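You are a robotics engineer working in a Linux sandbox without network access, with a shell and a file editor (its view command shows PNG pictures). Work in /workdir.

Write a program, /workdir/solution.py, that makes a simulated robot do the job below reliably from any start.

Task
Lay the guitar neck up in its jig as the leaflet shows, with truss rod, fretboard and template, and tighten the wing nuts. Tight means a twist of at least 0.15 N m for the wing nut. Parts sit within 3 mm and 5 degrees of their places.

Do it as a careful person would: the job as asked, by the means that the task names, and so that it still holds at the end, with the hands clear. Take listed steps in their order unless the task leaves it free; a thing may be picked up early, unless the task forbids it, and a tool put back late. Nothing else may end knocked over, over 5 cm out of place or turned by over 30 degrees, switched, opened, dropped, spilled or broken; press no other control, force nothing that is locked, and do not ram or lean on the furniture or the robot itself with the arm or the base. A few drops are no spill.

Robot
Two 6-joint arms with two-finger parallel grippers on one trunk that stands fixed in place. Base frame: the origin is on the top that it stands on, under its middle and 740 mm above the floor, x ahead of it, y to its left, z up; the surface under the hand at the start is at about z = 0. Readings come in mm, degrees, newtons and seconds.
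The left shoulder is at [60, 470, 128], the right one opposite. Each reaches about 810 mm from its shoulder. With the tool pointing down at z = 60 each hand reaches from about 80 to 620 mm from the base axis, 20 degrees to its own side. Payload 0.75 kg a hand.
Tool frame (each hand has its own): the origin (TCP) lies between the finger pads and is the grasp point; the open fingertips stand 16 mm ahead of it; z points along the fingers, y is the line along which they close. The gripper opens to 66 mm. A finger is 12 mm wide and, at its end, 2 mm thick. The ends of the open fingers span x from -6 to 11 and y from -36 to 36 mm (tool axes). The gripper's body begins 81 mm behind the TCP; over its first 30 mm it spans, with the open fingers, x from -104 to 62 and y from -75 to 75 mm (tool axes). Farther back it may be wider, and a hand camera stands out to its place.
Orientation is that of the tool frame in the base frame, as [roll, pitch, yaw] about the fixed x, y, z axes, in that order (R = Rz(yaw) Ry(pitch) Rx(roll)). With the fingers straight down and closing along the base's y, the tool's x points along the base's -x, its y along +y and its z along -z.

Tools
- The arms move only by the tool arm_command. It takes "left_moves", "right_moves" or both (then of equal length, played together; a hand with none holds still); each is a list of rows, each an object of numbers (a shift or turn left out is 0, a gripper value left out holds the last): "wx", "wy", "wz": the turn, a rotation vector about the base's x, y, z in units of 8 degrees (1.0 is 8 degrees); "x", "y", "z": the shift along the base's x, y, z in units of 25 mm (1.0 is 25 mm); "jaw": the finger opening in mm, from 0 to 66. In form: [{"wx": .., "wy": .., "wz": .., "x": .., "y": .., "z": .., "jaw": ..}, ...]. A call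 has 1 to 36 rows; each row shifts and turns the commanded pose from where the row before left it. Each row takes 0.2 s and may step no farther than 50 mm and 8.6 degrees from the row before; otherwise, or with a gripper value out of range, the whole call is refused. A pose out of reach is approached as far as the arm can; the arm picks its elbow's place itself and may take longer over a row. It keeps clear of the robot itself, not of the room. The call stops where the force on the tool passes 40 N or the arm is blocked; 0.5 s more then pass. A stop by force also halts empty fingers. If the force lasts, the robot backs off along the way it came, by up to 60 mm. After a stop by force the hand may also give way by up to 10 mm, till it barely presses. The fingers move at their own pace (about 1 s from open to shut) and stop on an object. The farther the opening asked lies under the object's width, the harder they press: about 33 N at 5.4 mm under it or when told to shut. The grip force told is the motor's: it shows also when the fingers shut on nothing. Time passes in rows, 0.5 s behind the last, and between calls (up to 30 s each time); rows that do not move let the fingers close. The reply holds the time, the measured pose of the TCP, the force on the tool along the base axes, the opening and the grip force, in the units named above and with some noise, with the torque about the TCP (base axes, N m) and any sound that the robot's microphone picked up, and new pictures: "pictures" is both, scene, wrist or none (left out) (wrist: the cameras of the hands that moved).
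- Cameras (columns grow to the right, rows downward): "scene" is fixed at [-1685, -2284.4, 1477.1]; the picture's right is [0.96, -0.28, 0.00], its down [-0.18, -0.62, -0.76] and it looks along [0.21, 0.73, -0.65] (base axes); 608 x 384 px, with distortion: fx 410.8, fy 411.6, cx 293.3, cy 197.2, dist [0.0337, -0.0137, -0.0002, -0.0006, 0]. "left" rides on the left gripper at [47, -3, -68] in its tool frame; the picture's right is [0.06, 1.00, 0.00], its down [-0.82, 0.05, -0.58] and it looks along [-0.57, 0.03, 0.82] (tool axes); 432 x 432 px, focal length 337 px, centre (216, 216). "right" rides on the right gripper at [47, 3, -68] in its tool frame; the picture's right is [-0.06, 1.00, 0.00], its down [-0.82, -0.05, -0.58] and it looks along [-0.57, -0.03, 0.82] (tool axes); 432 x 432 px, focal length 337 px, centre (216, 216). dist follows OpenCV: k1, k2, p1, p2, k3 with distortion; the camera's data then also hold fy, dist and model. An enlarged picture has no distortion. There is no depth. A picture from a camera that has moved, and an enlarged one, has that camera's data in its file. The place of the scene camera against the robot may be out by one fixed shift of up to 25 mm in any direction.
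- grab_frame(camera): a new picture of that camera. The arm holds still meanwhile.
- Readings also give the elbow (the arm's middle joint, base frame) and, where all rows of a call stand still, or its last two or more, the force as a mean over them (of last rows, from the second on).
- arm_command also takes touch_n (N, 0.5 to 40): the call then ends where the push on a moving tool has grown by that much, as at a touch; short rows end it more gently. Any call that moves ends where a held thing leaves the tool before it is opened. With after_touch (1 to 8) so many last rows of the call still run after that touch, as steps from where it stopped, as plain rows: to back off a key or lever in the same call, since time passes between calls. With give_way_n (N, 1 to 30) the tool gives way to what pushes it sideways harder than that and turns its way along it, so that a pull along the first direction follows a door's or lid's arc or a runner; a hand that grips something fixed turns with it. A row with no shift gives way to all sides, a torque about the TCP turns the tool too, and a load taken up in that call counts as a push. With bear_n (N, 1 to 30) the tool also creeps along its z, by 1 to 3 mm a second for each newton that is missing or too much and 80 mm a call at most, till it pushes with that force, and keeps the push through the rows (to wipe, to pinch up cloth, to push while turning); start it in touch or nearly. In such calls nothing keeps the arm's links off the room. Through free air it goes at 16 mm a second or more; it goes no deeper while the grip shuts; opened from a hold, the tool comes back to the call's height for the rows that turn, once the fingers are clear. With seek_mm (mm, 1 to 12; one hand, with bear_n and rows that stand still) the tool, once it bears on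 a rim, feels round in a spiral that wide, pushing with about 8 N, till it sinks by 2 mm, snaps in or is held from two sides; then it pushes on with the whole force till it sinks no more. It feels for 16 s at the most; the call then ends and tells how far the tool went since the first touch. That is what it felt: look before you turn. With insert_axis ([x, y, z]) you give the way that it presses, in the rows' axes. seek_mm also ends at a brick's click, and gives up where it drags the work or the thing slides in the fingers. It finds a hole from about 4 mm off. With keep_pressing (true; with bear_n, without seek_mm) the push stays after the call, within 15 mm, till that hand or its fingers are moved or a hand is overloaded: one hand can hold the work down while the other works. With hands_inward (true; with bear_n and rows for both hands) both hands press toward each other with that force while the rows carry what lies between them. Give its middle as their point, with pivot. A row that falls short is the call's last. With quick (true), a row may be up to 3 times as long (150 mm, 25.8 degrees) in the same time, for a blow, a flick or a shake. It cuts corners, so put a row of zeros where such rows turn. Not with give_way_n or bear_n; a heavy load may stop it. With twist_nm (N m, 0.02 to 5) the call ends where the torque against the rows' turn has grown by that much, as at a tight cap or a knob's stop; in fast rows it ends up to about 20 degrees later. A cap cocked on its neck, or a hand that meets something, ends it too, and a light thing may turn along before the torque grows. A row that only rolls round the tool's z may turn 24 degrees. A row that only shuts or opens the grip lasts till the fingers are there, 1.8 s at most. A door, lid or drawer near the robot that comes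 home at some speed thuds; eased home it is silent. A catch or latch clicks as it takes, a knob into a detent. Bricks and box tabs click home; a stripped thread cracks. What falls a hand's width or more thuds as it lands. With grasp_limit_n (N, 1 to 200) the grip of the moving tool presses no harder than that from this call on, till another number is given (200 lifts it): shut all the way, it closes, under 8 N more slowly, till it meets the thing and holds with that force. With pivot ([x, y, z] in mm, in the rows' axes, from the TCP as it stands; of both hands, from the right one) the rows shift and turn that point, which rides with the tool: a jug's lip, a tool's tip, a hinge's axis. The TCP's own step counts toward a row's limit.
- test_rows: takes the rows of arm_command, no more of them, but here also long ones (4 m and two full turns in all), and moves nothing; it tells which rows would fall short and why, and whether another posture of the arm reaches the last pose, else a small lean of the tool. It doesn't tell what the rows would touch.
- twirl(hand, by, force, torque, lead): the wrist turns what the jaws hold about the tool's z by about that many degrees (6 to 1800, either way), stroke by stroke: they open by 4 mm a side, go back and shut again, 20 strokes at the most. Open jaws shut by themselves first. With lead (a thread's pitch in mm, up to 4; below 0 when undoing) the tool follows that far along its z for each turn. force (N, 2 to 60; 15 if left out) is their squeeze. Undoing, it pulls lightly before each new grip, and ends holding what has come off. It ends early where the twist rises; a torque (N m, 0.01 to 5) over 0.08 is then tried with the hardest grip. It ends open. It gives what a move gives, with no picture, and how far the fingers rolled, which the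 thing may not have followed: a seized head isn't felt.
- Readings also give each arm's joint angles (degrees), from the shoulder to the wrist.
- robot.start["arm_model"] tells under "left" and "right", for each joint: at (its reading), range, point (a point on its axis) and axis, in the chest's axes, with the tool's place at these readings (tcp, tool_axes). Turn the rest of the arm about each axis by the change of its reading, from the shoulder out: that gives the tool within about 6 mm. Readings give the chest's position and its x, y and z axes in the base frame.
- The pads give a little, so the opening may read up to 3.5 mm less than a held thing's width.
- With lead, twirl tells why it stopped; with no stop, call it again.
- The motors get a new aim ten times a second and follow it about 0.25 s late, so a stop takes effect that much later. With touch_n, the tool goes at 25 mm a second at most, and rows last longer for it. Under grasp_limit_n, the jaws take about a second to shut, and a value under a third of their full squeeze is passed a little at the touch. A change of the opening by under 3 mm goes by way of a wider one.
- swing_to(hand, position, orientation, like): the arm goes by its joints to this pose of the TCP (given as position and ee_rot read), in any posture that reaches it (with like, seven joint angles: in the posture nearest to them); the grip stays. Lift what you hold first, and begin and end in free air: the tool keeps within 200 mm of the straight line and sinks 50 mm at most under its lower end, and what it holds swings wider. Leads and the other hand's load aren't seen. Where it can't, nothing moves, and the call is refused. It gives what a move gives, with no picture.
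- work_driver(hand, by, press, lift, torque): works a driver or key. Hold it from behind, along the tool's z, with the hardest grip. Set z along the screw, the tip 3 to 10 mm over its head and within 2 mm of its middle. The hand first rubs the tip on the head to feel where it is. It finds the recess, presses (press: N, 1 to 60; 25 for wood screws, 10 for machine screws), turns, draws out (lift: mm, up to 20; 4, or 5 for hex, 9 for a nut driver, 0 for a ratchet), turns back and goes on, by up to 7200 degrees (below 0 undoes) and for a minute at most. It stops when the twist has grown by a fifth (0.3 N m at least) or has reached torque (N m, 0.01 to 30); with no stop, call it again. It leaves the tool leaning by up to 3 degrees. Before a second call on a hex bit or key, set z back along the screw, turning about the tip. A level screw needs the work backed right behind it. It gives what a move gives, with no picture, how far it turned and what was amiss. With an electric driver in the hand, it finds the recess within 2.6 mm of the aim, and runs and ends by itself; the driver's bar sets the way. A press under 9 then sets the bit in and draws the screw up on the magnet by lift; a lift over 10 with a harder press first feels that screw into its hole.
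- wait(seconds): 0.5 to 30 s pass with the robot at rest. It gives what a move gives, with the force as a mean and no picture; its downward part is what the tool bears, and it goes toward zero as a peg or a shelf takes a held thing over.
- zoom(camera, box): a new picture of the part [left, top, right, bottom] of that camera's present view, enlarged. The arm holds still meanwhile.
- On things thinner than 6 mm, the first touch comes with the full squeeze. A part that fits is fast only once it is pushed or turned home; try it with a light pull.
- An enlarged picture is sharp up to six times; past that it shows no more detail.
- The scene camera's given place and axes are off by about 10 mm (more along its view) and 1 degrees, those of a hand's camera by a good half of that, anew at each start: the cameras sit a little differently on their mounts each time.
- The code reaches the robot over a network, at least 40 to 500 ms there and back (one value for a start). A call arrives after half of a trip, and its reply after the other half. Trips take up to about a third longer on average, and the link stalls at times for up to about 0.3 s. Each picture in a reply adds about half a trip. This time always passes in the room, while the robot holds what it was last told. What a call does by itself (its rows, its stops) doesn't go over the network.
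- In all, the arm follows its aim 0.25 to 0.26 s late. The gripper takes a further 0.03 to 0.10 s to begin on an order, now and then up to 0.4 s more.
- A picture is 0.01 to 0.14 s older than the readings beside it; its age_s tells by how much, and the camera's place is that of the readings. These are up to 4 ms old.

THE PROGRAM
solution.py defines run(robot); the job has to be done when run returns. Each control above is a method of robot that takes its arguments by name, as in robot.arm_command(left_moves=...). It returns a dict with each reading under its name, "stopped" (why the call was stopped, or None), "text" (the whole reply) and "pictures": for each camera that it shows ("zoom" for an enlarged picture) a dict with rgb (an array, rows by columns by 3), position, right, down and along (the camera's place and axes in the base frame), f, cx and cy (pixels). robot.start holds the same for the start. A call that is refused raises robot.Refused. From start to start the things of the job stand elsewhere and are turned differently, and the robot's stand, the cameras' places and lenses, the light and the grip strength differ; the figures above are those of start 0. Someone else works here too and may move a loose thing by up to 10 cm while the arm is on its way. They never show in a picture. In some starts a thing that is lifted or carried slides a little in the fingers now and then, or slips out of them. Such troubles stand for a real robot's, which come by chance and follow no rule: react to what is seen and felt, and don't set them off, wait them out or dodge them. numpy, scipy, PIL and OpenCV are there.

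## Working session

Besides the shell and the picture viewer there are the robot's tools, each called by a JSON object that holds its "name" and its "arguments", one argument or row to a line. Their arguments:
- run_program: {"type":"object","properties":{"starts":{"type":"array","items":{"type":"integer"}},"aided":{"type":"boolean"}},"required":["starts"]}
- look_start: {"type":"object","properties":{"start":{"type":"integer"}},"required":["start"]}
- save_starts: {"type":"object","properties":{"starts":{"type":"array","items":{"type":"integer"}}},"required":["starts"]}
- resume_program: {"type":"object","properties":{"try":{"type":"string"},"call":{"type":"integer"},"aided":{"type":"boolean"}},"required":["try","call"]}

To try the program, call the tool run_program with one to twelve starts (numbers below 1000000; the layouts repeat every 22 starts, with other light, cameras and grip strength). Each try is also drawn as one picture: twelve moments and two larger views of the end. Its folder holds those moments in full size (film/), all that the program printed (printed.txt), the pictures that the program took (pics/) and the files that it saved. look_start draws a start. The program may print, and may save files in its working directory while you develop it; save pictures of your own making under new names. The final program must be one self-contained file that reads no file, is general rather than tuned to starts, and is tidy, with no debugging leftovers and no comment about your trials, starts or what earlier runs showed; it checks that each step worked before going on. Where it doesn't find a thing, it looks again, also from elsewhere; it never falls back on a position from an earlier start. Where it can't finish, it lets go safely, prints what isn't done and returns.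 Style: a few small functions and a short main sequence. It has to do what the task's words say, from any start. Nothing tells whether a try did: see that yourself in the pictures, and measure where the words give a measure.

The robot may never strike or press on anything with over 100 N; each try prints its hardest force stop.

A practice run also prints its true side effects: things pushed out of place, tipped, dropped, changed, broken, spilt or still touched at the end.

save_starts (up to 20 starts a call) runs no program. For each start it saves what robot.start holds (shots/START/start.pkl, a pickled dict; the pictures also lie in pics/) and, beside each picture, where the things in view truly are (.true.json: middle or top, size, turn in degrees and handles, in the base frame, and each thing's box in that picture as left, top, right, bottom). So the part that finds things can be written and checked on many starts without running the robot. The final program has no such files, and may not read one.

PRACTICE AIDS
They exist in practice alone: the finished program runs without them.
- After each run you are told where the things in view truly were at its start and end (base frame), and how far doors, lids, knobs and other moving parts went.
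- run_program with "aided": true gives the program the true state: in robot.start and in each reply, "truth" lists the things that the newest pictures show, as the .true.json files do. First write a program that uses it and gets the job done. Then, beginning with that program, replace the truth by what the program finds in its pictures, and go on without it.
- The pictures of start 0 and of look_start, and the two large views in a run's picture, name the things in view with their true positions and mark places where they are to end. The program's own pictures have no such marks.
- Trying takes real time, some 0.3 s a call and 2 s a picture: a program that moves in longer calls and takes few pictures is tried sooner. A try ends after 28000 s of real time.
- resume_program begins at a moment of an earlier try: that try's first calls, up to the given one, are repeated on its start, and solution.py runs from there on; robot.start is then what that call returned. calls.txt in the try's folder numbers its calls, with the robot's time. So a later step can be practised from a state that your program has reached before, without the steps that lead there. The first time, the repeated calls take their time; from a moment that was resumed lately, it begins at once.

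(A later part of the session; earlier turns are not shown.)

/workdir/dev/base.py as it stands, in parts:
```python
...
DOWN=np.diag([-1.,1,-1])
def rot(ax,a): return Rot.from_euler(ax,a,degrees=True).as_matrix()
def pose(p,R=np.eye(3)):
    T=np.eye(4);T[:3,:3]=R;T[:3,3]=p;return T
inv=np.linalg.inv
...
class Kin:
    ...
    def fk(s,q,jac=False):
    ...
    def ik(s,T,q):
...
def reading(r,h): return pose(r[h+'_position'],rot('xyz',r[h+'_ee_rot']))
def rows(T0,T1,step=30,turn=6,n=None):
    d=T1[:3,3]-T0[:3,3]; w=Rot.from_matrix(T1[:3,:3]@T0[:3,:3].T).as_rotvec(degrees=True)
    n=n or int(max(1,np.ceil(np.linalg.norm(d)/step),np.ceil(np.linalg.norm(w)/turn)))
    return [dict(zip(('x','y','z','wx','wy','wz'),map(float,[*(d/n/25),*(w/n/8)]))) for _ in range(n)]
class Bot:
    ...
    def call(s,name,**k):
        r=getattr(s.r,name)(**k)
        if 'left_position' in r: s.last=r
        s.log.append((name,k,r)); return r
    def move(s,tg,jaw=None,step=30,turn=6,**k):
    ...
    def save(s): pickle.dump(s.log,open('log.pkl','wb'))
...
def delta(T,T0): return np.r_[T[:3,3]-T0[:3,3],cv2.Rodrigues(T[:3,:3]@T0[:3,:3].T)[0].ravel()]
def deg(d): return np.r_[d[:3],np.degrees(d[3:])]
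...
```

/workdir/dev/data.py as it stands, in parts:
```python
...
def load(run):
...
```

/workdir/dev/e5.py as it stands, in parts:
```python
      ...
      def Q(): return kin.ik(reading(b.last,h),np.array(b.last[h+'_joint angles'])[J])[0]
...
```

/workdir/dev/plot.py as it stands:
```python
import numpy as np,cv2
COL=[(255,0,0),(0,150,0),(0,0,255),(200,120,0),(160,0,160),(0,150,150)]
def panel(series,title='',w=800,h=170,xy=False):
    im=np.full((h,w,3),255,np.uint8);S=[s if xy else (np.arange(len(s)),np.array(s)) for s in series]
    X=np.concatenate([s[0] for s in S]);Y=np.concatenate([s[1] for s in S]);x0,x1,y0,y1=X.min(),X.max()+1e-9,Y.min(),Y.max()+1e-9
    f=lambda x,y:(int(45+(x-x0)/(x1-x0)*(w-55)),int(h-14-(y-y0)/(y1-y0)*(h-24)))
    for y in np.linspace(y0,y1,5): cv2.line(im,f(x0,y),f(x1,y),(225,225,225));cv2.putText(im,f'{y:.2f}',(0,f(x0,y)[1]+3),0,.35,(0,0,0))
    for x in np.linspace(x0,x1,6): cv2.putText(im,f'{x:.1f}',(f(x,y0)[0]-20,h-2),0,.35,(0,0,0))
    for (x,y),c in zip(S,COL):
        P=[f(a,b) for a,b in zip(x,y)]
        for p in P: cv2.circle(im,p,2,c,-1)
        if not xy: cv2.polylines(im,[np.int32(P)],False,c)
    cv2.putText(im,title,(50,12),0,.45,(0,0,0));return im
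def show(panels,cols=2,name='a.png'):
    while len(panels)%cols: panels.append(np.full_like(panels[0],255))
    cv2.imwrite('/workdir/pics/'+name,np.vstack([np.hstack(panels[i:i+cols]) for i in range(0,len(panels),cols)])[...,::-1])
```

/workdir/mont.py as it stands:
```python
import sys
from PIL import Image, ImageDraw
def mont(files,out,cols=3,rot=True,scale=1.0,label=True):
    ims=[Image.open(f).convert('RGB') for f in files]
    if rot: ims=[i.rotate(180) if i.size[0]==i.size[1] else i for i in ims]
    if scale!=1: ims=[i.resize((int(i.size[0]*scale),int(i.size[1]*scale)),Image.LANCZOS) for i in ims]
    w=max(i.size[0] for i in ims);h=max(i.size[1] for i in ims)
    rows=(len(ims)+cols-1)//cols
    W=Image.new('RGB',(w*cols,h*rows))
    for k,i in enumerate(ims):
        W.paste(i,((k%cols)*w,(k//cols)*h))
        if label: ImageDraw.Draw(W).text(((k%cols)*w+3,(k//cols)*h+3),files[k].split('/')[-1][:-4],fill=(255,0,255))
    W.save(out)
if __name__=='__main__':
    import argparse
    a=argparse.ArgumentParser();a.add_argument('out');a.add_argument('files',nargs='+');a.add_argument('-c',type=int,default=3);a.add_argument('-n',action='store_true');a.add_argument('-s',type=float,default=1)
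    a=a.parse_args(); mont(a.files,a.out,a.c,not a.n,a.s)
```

{"name": "run_program", "arguments": {
  "starts": [2,5]
}}

```text
start 2: the program ran to its end; ended at 284 s after 140 calls; force stops 0; side effects: none; picture: runs/009_start2/film.png
truly, at the start (base frame, mm): routed neck blank middle [227.0, -75.0, 13.0], turned -87.0 degrees; truss rod middle [459.0, 142.0, 17.0], turned -90.0 degrees; locating pin middle [388.0, -433.0, 22.0], turned 91.0 degrees; drilled fretboard middle [522.0, 142.0, 15.0], turned -90.0 degrees; peghead template middle [495.0, -343.0, 15.0], turned -87.0 degrees; clamp bar middle [514.0, -152.0, 8.0], turned -87.0 degrees; clamp bar middle [553.0, -213.0, 8.0], turned 102.0 degrees; fretboard rest middle [497.0, 142.0, 6.0], turned -90.0 degrees; pin block middle [366.0, -433.0, 9.0], turned -89.0 degrees; leaflet middle [698.0, 73.0, 133.0], turned -89.0 degrees; upper cross brace middle [368.0, 505.0, 8.0], turned 0.0 degrees
truly, at the end (base frame, mm): routed neck blank middle [227.0, -75.0, 13.0], turned -87.0 degrees; truss rod middle [459.0, 142.0, 17.0], turned -90.0 degrees; locating pin middle [388.0, -433.0, 22.0], turned 91.0 degrees; drilled fretboard middle [522.0, 142.0, 15.0], turned -90.0 degrees; peghead template middle [495.0, -343.0, 15.0], turned -87.0 degrees; clamp bar middle [514.0, -152.0, 8.0], turned -87.0 degrees; clamp bar middle [553.0, -213.0, 8.0], turned 102.0 degrees; fretboard rest middle [497.0, 142.0, 6.0], turned -90.0 degrees; leaflet middle [698.0, 73.0, 133.0], turned -89.0 degrees; pin block middle [366.0, -433.0, 9.0], turned -89.0 degrees
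[370, 200, 100] 1row mean [-0.01  0.5  -0.62 -0.06  1.63 -0.4 ] sd [0.09 0.07 0.1  0.11 0.11 0.05] cart [0.88 0.64 0.88 0.19 0.2  0.1 ]
[370, 200, 100] 1row20 mean [-0.02  0.33 -0.45 -0.09  1.6  -0.43] sd [0.03 0.08 0.09 0.09 0.18 0.09] cart [0.35 0.48 0.27 0.14 0.13 0.09]
[370, 200, 100] 2row mean [-0.06  0.41 -0.54 -0.03  1.59 -0.39] sd [0.06 0.09 0.16 0.09 0.14 0.14] cart [0.74 0.46 0.35 0.13 0.09 0.09]
joint 0 [ 0.25  0.21 -0.32 -0.39 -0.38 -0.34 -0.22 -0.33 -0.43 -0.4   0.08  0.39  0.42  0.26  0.31  0.2 ]
joint 1 [ 0.02  1.16 -0.48 -0.23 -0.32 -0.36 -0.53 -0.17 -0.32 -0.59  0.44  0.79  0.88  0.96  1.05  0.94]
joint 2 [-0.44  0.22 -0.99 -0.77 -0.56 -0.62 -0.71 -0.87 -1.   -0.83 -0.14  0.02  0.09  0.08 -0.04 -0.24]
joint 3 [-0.04  0.38 -0.58 -0.6  -0.62 -0.04 -0.14 -0.26 -0.3  -0.5  -0.1   0.33  0.29 -0.14 -0.04  0.16]
joint 4 [1.64 1.89 1.64 1.62 1.55 1.45 1.5  1.3  1.19 1.13 1.8  1.9  2.02 1.7  1.63 1.86]
joint 5 [-0.49  0.13 -0.85 -0.95 -0.76 -0.61 -0.7  -0.9  -0.32 -0.53  0.07  0.13  0.07 -0.06  0.02 -0.05]
[370, 40, 100] 1row mean [-0.07  1.   -0.78 -0.06  1.6  -0.41] sd [0.07 0.14 0.11 0.06 0.22 0.08] cart [0.77 0.72 1.49 0.17 0.07 0.13]
[370, 40, 100] 1row20 mean [-0.11  1.02 -0.48 -0.05  1.34 -0.48] sd [0.05 0.09 0.15 0.06 0.22 0.12] cart [0.62 0.89 0.96 0.23 0.14 0.14]
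[370, 40, 100] 2row mean [-0.09  0.89 -0.44 -0.08  1.5  -0.46] sd [0.04 0.06 0.15 0.05 0.16 0.15] cart [0.56 0.81 1.03 0.18 0.14 0.18]

start 5: the program ran to its end; ended at 267 s after 140 calls; force stops 0; side effects: none; picture: runs/009_start5/film.png
truly, at the start (base frame, mm): routed neck blank middle [192.0, -41.0, 13.0], turned -77.0 degrees; truss rod middle [467.0, 241.0, 17.0], turned -88.0 degrees; drilled fretboard middle [530.0, 243.0, 15.0], turned -88.0 degrees; peghead template middle [550.0, -289.0, 15.0], turned -105.0 degrees; clamp bar middle [504.0, -66.0, 8.0], turned -89.0 degrees; clamp bar middle [511.0, -127.0, 8.0], turned -99.0 degrees; fretboard rest middle [505.0, 242.0, 6.0], turned -88.0 degrees; pin block middle [390.0, -351.0, 9.0], turned -84.0 degrees; template rest middle [551.0, -288.0, 6.0], turned -105.0 degrees; leaflet middle [696.0, 55.0, 133.0], turned -88.0 degrees
truly, at the end (base frame, mm): routed neck blank middle [192.0, -41.0, 13.0], turned -77.0 degrees; truss rod middle [467.0, 241.0, 17.0], turned -88.0 degrees; drilled fretboard middle [530.0, 243.0, 15.0], turned -88.0 degrees; peghead template middle [550.0, -289.0, 15.0], turned -105.0 degrees; clamp bar middle [504.0, -66.0, 8.0], turned -89.0 degrees; clamp bar middle [511.0, -127.0, 8.0], turned -99.0 degrees; fretboard rest middle [505.0, 242.0, 6.0], turned -88.0 degrees; leaflet middle [696.0, 55.0, 133.0], turned -88.0 degrees; pin block middle [390.0, -351.0, 9.0], turned -84.0 degrees; template rest middle [551.0, -288.0, 6.0], turned -105.0 degrees
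[370, 200, 100] 1row mean [-0.04  0.24 -0.23 -0.22  1.34 -0.41] sd [0.06 0.14 0.16 0.07 0.22 0.09] cart [0.72 0.58 1.02 0.07 0.12 0.1 ]
[370, 200, 100] 1row20 mean [-0.11  0.15 -0.2  -0.25  1.25 -0.57] sd [0.08 0.08 0.15 0.12 0.15 0.11] cart [0.82 0.63 0.54 0.12 0.08 0.09]
[370, 200, 100] 2row mean [-0.06  0.18 -0.17 -0.24  1.33 -0.51] sd [0.07 0.1  0.08 0.09 0.25 0.08] cart [0.59 0.61 0.84 0.14 0.09 0.11]
joint 0 [ 0.17  0.2  -0.11 -0.15 -0.25 -0.24 -0.26 -0.39 -0.39 -0.37  0.47  0.16  0.24  0.21  0.26  0.23]
joint 1 [-0.3   0.95 -0.45 -0.44 -0.49 -0.57 -0.71 -0.52 -0.57 -0.75  0.29  0.79  0.51  0.62  0.7   0.79]
joint 2 [-0.06  0.33 -0.94 -0.56 -0.64 -0.63 -0.71 -0.65 -0.56 -0.7   0.07  0.34  0.35  0.16 -0.19 -0.01]
joint 3 [-0.18  0.01 -0.5  -0.38 -0.48 -0.56 -0.47 -0.29 -0.27 -0.4  -0.02 -0.27 -0.17  0.01  0.11 -0.29]
joint 4 [1.37 1.8  1.08 1.08 0.93 1.25 1.16 1.44 1.25 1.42 1.7  1.63 1.59 1.54 1.66 1.63]
joint 5 [-0.5  -0.11 -1.13 -1.23 -0.45 -0.45 -0.55 -0.74 -0.74 -0.74 -0.24  0.14  0.24  0.34 -0.26 -0.15]
[370, 40, 100] 1row mean [-0.07  0.74 -0.03 -0.03  1.08 -0.57] sd [0.08 0.1  0.3  0.06 0.26 0.17] cart [0.91 0.38 2.38 0.16 0.14 0.14]
[370, 40, 100] 1row20 mean [-0.14  0.61  0.18  0.02  0.84 -0.6 ] sd [0.05 0.19 0.2  0.08 0.19 0.09] cart [0.49 0.52 1.77 0.11 0.1  0.09]
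[370, 40, 100] 2row mean [-0.1   0.52  0.28 -0.04  0.85 -0.64] sd [0.07 0.21 0.23 0.06 0.22 0.17] cart [0.77 0.83 1.67 0.16 0.1  0.1 ]
```

```bash
cd /workdir/dev && cat > t10.py <<'EOF'
from data import *
from plot import *
run='009_start2'
rec=pickle.load(open(f'../runs/{run}/rec.pkl','rb'));log=pickle.load(open(f'../runs/{run}/log.pkl','rb'));h='left';kin=Kin(log[0][2],h)
S=[r for r in rec if len(r[0])==1];QC=np.array([r[0][0] for r in S]);Q=np.array([r[1] for r in S]);QR=np.array([np.array(r[2]['left_joint angles'])[J] for r in S])
TAU=np.array([kin.fk(r[1],True)[1].T@np.r_[np.array(r[2]['left_wrist_force'])/1000,r[2]['left_moment']] for r in S])
ps=[]
for j in range(6):
    ps+=[panel([QC[:,j],Q[:,j],QR[:,j]],f'q{j} cmd red, ik green, read blue',900),panel([TAU[:,j]],'tau',600)]
show(ps)
print(np.diff([r[2]['time'] for r in S])[:20])
EOF
python3 t10.py
```

```text
[0.9 0.8 0.9 1.  0.9 0.9 0.9 0.9 0.8 0.9 0.9 1.1 0.9 0.9 1.1 0.9 0.9 1.1 0.8 0.9]
```

View /workdir/pics/a.png

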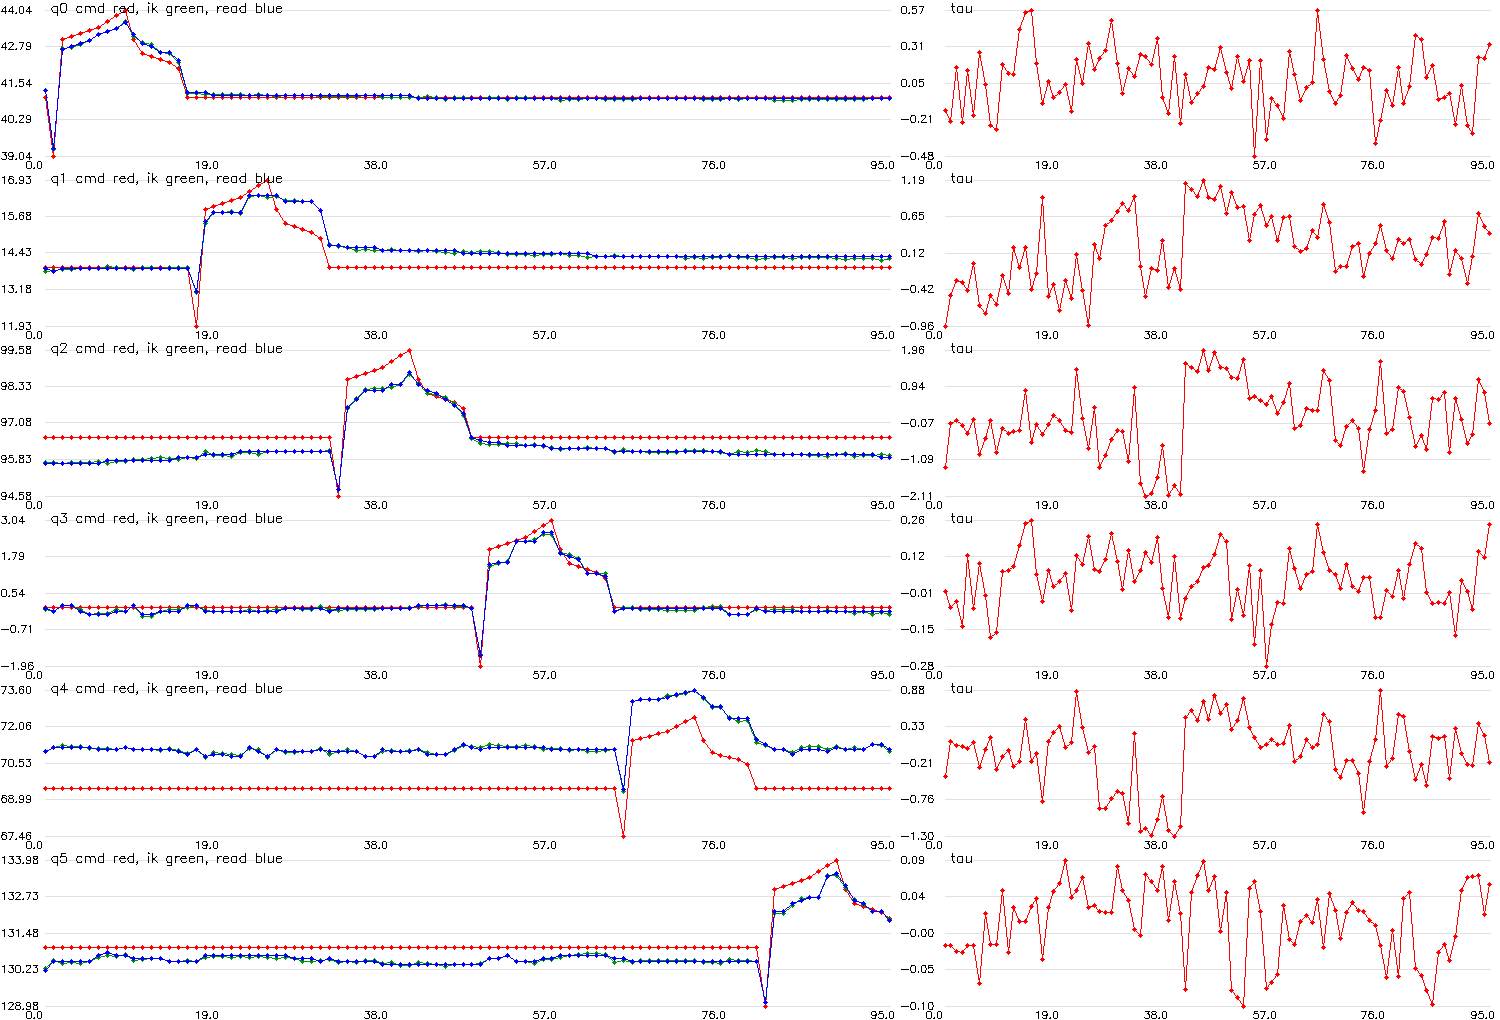

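```bash
cd /workdir && cat > dev/e6.py <<'EOF'
def run(robot):
    b=Bot(robot);rng=np.random.default_rng(1);h='left';kin=b.kin[h];b.cmd[h]=pose(b.cmd[h][:3,3],DOWN)
    def Q(): return kin.ik(reading(b.last,h),np.array(b.last[h+'_joint angles'])[J])[0]
    def send(qs):
        rr=[]
        for q in qs: T=kin.fk(q);rr+=rows(b.cmd[h],T,n=1);b.cmd[h]=T
        return b.call('arm_command',**{h+'_moves':rr})
    def swing(q):
        T=kin.fk(q);b.cmd[h]=T
        return b.call('swing_to',hand=h,position=T[:3,3].tolist(),orientation=Rot.from_matrix(T[:3,:3]).as_euler('xyz',degrees=True).tolist(),like=np.insert(q,2,0).tolist())
    T0=pose([370,200,100],rot('z',90)@DOWN);b.move({h:T0});q0=kin.ik(T0,Q())[0]
    t=time.time()
    for i in range(6): send([q0]);print('zero',Q()-q0,b.last['time'])
    print('wall',time.time()-t);t=time.time()
    for i in range(3): b.call('wait',seconds=10);print('wait',Q()-q0,b.last['time'])
    print('wall',time.time()-t);t=time.time()
    r=swing(q0);print(r['text'][:300]);print('swing',Q()-q0,b.last['time'])
    for j in (0,1,4,5):
        out=[]
        for c in [-1,-.5,0,.5,.6,.7,.8,.9,1,1.1,1.2,1,.8,.6,.4,.3,.2,.1,0]:
            qd=q0.copy();qd[j]+=c;swing(qd);out.append(Q()-qd)
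        print('joint',j,np.array(out)[:,j],'others sd',np.std(out,0),b.last['time'])
    print('wall',time.time()-t);t=time.time()
    for i in range(3): send([q0]);print('zero',Q()-q0,b.last['time'])
    b.save()
EOF
cat dev/base.py dev/e6.py > solution.py
```

```text
(no output)
```

{"name": "run_program", "arguments": {
  "starts": [2]
}}

```text
start 2: the program ran to its end; ended at 113 s after 90 calls; force stops 0; side effects: none; picture: runs/010_start2/film.png
truly, at the start (base frame, mm): routed neck blank middle [227.0, -75.0, 13.0], turned -87.0 degrees; truss rod middle [459.0, 142.0, 17.0], turned -90.0 degrees; locating pin middle [388.0, -433.0, 22.0], turned 91.0 degrees; drilled fretboard middle [522.0, 142.0, 15.0], turned -90.0 degrees; peghead template middle [495.0, -343.0, 15.0], turned -87.0 degrees; clamp bar middle [514.0, -152.0, 8.0], turned -87.0 degrees; clamp bar middle [553.0, -213.0, 8.0], turned 102.0 degrees; fretboard rest middle [497.0, 142.0, 6.0], turned -90.0 degrees; pin block middle [366.0, -433.0, 9.0], turned -89.0 degrees; leaflet middle [698.0, 73.0, 133.0], turned -89.0 degrees; upper cross brace middle [368.0, 505.0, 8.0], turned 0.0 degrees
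truly, at the end (base frame, mm): routed neck blank middle [227.0, -75.0, 13.0], turned -87.0 degrees; truss rod middle [459.0, 142.0, 17.0], turned -90.0 degrees; locating pin middle [388.0, -433.0, 22.0], turned 91.0 degrees; drilled fretboard middle [522.0, 142.0, 15.0], turned -90.0 degrees; peghead template middle [495.0, -343.0, 15.0], turned -87.0 degrees; clamp bar middle [514.0, -152.0, 8.0], turned -87.0 degrees; clamp bar middle [553.0, -213.0, 8.0], turned 102.0 degrees; fretboard rest middle [497.0, 142.0, 6.0], turned -90.0 degrees; upper cross brace middle [368.0, 505.0, 8.0], turned 0.0 degrees; leaflet middle [698.0, 73.0, 133.0], turned -89.0 degrees; pin block middle [366.0, -433.0, 9.0], turned -89.0 degrees
zero [ 0.18  0.15 -1.21 -0.    1.98 -0.61] 4.5
zero [ 0.17  0.15 -1.18 -0.    1.96 -0.62] 5.4
zero [ 0.16  0.15 -1.15 -0.    1.92 -0.63] 6.3
zero [ 0.17  0.15 -1.09 -0.    1.86 -0.52] 7.2
zero [ 0.16  0.15 -1.06 -0.    1.84 -0.53] 8.1
zero [ 0.16  0.14 -1.01 -0.    1.79 -0.54] 9.0
wall 6.335533142089844
wait [ 0.08  0.22 -0.94  0.06  1.86 -0.53] 19.7
wait [ 0.04  0.2  -0.82  0.06  1.76 -0.48] 30.4
wait [-0.04  0.28 -0.85  0.12  1.78 -0.57] 41.1
wall 27.88998007774353
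time: 42.0
left_position: [369.6, 200.4, 97.7]
left_ee_rot: [179.6, 0.3, -90.5]
left_wrist_force: [0.6, 0.2, 2.5]
left_moment: [0.06, 0.02, -0.07]
left_width: 65.9
left_finger_force: 0.0
left_joint angles: [41.0, 14.3, 0.0, 96.5, 0.1, 69.7, 130.5]
left_elbow: [158.3, 384.7, 403.8]
right_position: [2
swing [-0.02  0.36 -0.06  0.03  0.2  -0.53] 42.0
joint 0 [ 0.38 -0.11 -0.33 -0.28 -0.25 -0.29 -0.37 -0.44 -0.53 -0.28 -0.24 -0.02  0.21  0.31  0.3   0.39  0.3   0.4   0.27] others sd [0.32 0.05 0.15 0.09 0.11 0.11] 59.1
joint 1 [1.47 0.88 0.42 0.1  0.43 0.37 0.36 0.28 0.17 0.24 0.44 0.66 0.82 1.04 1.24 1.33 1.43 1.52 1.46] others sd [0.03 0.49 0.04 0.03 0.19 0.07] 76.1
joint 4 [ 0.37 -0.37  0.04 -0.45  0.17  0.11 -0.05 -0.15 -0.24 -0.35  0.15  0.37  0.05  0.27  0.34  0.39 -0.14 -0.04  0.06] others sd [0.02 0.09 0.04 0.06 0.26 0.06] 93.2
joint 5 [ 0.7   0.04 -0.16 -0.17 -0.19 -0.29 -0.09 -0.18 -0.29 -0.04 -0.15  0.05  0.25  0.44  0.52  0.62  0.72  0.82  0.05] others sd [0.01 0.04 0.04 0.05 0.06 0.37] 110.2
wall 77.76267099380493
zero [0.06 0.99 0.53 0.03 0.18 0.06] 111.1
zero [0.06 0.98 0.52 0.03 0.2  0.06] 112.0
zero [ 0.09  0.95  0.54 -0.04  0.13  0.12] 113.1
```

```bash
cd /workdir && cat > dev/e7.py <<'EOF'
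def run(robot):
    b=Bot(robot);rng=np.random.default_rng(1);h='left';kin=b.kin[h]
    def Q(): return kin.ik(reading(b.last,h),np.array(b.last[h+'_joint angles'])[J])[0]
    def send(qs):
        rr=[]
        for q in qs: T=kin.fk(q);rr+=rows(b.cmd[h],T,n=1);b.cmd[h]=T
        return b.call('arm_command',**{h+'_moves':rr})
    def swing(q):
        T=kin.fk(q);b.cmd[h]=T
        return b.call('swing_to',hand=h,position=T[:3,3].tolist(),orientation=Rot.from_matrix(T[:3,:3]).as_euler('xyz',degrees=True).tolist(),like=np.insert(q,2,0).tolist())
    T0=pose([370,200,100],rot('z',90)@DOWN);q0=kin.ik(T0,Q()+[0,0,0,0,0,90])[0];swing(q0);print(b.last['time'])
    D=np.array([1.2,2.2,1.8,1.5,1.5,2.0])
    for name,prof in(('fast',[1,1,0]),('slow',[1,1,.66,.33,0]),('fast+hold',[1,1,0,0,0]),('big',[2,2,1,0])):
        for kind in('same','rand'):
            E=[];C=[]
            for k in range(7):
                qd=q0+rng.normal(0,.4,6)*(kind=='rand')
                send([qd-D*a for a in prof]);E.append(Q()-qd);C.append(deg(delta(reading(b.last,h),kin.fk(qd))))
            print(name,kind,'mean',np.mean(E,0),'sd',np.std(E,0),'cart',np.std(C,0))
    for j in(4,5):
        out=[]
        for c in np.arange(0,2.5,.125):
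            qd=q0.copy();qd[j]+=c;send([qd-D*a for a in(1,1,0)]);out.append(Q()[j]-qd[j])
        print(j,np.array(out))
    b.save()
EOF
cat dev/base.py dev/e7.py > solution.py
```

```text
(no output)
```

{"name": "run_program", "arguments": {
  "starts": [2,5]
}}

```text
start 2: the program crashed; ended at 68 s after 44 calls; force stops 0; side effects: none; picture: runs/011_start2/film.png
truly, at the start (base frame, mm): routed neck blank middle [227.0, -75.0, 13.0], turned -87.0 degrees; truss rod middle [459.0, 142.0, 17.0], turned -90.0 degrees; locating pin middle [388.0, -433.0, 22.0], turned 91.0 degrees; drilled fretboard middle [522.0, 142.0, 15.0], turned -90.0 degrees; peghead template middle [495.0, -343.0, 15.0], turned -87.0 degrees; clamp bar middle [514.0, -152.0, 8.0], turned -87.0 degrees; clamp bar middle [553.0, -213.0, 8.0], turned 102.0 degrees; fretboard rest middle [497.0, 142.0, 6.0], turned -90.0 degrees; pin block middle [366.0, -433.0, 9.0], turned -89.0 degrees; leaflet middle [698.0, 73.0, 133.0], turned -89.0 degrees; upper cross brace middle [368.0, 505.0, 8.0], turned 0.0 degrees
truly, at the end (base frame, mm): routed neck blank middle [227.0, -75.0, 13.0], turned -87.0 degrees; truss rod middle [459.0, 142.0, 17.0], turned -90.0 degrees; locating pin middle [388.0, -433.0, 22.0], turned 91.0 degrees; drilled fretboard middle [522.0, 142.0, 15.0], turned -90.0 degrees; peghead template middle [495.0, -343.0, 15.0], turned -87.0 degrees; clamp bar middle [514.0, -152.0, 8.0], turned -87.0 degrees; clamp bar middle [553.0, -213.0, 8.0], turned 102.0 degrees; fretboard rest middle [497.0, 142.0, 6.0], turned -90.0 degrees; upper cross brace middle [368.0, 505.0, 8.0], turned 0.0 degrees; leaflet middle [698.0, 73.0, 133.0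], turned -89.0 degrees; pin block middle [366.0, -433.0, 9.0], turned -89.0 degrees
1.8
fast same mean [-0.19  0.22 -0.09 -0.24 -0.05 -0.22] sd [0.1  0.09 0.13 0.12 0.12 0.12] cart [0.33 0.41 0.33 0.1  0.08 0.04]
fast rand mean [-0.27  0.2   0.13 -0.18 -0.18 -0.29] sd [0.12 0.1  0.13 0.13 0.16 0.1 ] cart [0.57 0.32 0.58 0.14 0.1  0.13]
slow same mean [-0.28  0.18  0.15 -0.2  -0.24 -0.29] sd [0.04 0.11 0.11 0.05 0.1  0.05] cart [0.32 0.26 0.53 0.05 0.07 0.06]
slow rand mean [-0.29  0.31 -0.07 -0.17 -0.02 -0.26] sd [0.03 0.1  0.14 0.07 0.15 0.09] cart [0.19 0.33 0.5  0.07 0.09 0.08]
fast+hold same mean [-0.27  0.28  0.   -0.05  0.02 -0.44] sd [0.09 0.14 0.25 0.14 0.21 0.16] cart [0.47 0.66 0.34 0.15 0.08 0.06]
fast+hold rand mean [-0.28  0.17  0.26 -0.09 -0.2  -0.38] sd [0.11 0.11 0.14 0.14 0.15 0.14] cart [0.3  0.34 0.6  0.11 0.12 0.11]
Traceback (most recent call last):
  File "solution.py", line 89, in run
    send([qd-D*a for a in prof]);E.append(Q()-qd);C.append(deg(delta(reading(b.last,h),kin.fk(qd))))
    ~~~~^^^^^^^^^^^^^^^^^^^^^^^^
  File "solution.py", line 78, in send
    return b.call('arm_command',**{h+'_moves':rr})
           ~~~~~~^^^^^^^^^^^^^^^^^^^^^^^^^^^^^^^^^
  File "solution.py", line 46, in call
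    r=getattr(s.r,name)(**k)
Refused: row 1 steps farther than a row can; nothing moved

start 5: the program crashed; ended at 63 s after 44 calls; force stops 0; side effects: none; picture: runs/011_start5/film.png
truly, at the start (base frame, mm): routed neck blank middle [192.0, -41.0, 13.0], turned -77.0 degrees; truss rod middle [467.0, 241.0, 17.0], turned -88.0 degrees; drilled fretboard middle [530.0, 243.0, 15.0], turned -88.0 degrees; peghead template middle [550.0, -289.0, 15.0], turned -105.0 degrees; clamp bar middle [504.0, -66.0, 8.0], turned -89.0 degrees; clamp bar middle [511.0, -127.0, 8.0], turned -99.0 degrees; fretboard rest middle [505.0, 242.0, 6.0], turned -88.0 degrees; pin block middle [390.0, -351.0, 9.0], turned -84.0 degrees; template rest middle [551.0, -288.0, 6.0], turned -105.0 degrees; leaflet middle [696.0, 55.0, 133.0], turned -88.0 degrees
truly, at the end (base frame, mm): routed neck blank middle [192.0, -41.0, 13.0], turned -77.0 degrees; truss rod middle [467.0, 241.0, 17.0], turned -88.0 degrees; drilled fretboard middle [530.0, 243.0, 15.0], turned -88.0 degrees; peghead template middle [550.0, -289.0, 15.0], turned -105.0 degrees; clamp bar middle [504.0, -66.0, 8.0], turned -89.0 degrees; clamp bar middle [511.0, -127.0, 8.0], turned -99.0 degrees; fretboard rest middle [505.0, 242.0, 6.0], turned -88.0 degrees; leaflet middle [696.0, 55.0, 133.0], turned -88.0 degrees; pin block middle [390.0, -351.0, 9.0], turned -84.0 degrees; template rest middle [551.0, -288.0, 6.0], turned -105.0 degrees; upper cross brace middle [368.0, 605.0, 8.0], turned 0.0 degrees
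1.8
fast same mean [-0.25  0.26 -0.12 -0.24  0.15 -0.35] sd [0.23 0.19 0.21 0.15 0.15 0.26] cart [0.73 1.23 0.57 0.14 0.13 0.03]
fast rand mean [-0.27  0.32 -0.03 -0.25 -0.13 -0.38] sd [0.16 0.1  0.24 0.18 0.18 0.21] cart [0.78 0.84 0.68 0.14 0.11 0.13]
slow same mean [-0.33  0.35  0.05 -0.14 -0.13 -0.48] sd [0.1  0.08 0.06 0.12 0.07 0.11] cart [0.37 0.39 0.56 0.1  0.06 0.09]
slow rand mean [-0.24  0.18  0.18 -0.22 -0.17 -0.32] sd [0.07 0.14 0.25 0.12 0.27 0.07] cart [0.51 0.61 0.71 0.07 0.14 0.08]
fast+hold same mean [-0.22  0.19  0.28 -0.03 -0.06 -0.41] sd [0.09 0.14 0.23 0.13 0.16 0.09] cart [0.96 0.69 0.53 0.16 0.16 0.05]
fast+hold rand mean [-0.26  0.35 -0.04 -0.18 -0.06 -0.31] sd [0.09 0.16 0.27 0.11 0.37 0.11] cart [0.52 0.74 1.21 0.14 0.14 0.09]
Traceback (most recent call last):
  File "solution.py", line 89, in run
    send([qd-D*a for a in prof]);E.append(Q()-qd);C.append(deg(delta(reading(b.last,h),kin.fk(qd))))
    ~~~~^^^^^^^^^^^^^^^^^^^^^^^^
  File "solution.py", line 78, in send
    return b.call('arm_command',**{h+'_moves':rr})
           ~~~~~~^^^^^^^^^^^^^^^^^^^^^^^^^^^^^^^^^
  File "solution.py", line 46, in call
    r=getattr(s.r,name)(**k)
Refused: row 1 steps farther than a row can; nothing moved
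```

```bash
cd /workdir && python3 mont.py pics/a.png runs/005_start{0,1,2,3,4,5,6,7,8,9,10}/pics/005_left.png runs/005_start9/pics/006_left.png -c 4 -s 0.9 && cd dev && python3 -c "
from data import *
log,P=load('005_start3')
for p in P[:4]:
    h=p['hand'];M=inv(reading(p['r'],h))@p['C'];print(h,M[:3,3],Rot.from_matrix(M[:3,:3]).as_euler('xyz',degrees=True),p['position'],p['right'],p['r'][h+'_position'],p['f'],p['cx'])
log,P=load('006_start0');print([ (n,list(r.keys())) for n,k,r in log if n=='zoom'][0]); print(P[3].keys())
"
```

```text
right [ 46.63   3.09 -69.51] [-35.13  -0.06  93.44] [ 288.5 -109.   308.7] [ 0.05  1.   -0.02] [334.2, -112.7, 238.6] 336.8 216.0
left [ 46.1   -3.35 -68.3 ] [-35.14  -0.11  86.49] [221.5 106.5 357.9] [-0.06  1.    0.02] [266.9, 111.0, 289.2] 336.8 216.0
right [ 47.04   3.26 -69.21] [-35.16  -0.08  93.42] [ 220.3 -195.3  400.3] [ 0.06  1.   -0.01] [252.6, -198.5, 323.1] 336.8 216.0
left [ 45.73  -3.3  -67.92] [-35.1   -0.03  86.49] [221.1 194.1 395.9] [-0.06  1.    0.01] [252.1, 197.1, 320.1] 336.8 216.0
('zoom', ['stopped', 'text', '1.88 times; it has an f, cx and cy of its own', 'truth', 'pictures'])
dict_keys(['position', 'right', 'down', 'along', 'f', 'cx', 'cy', 'age_s', 'rgb', 'hand', 'i', 'zoom', 'r', 'C'])
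```

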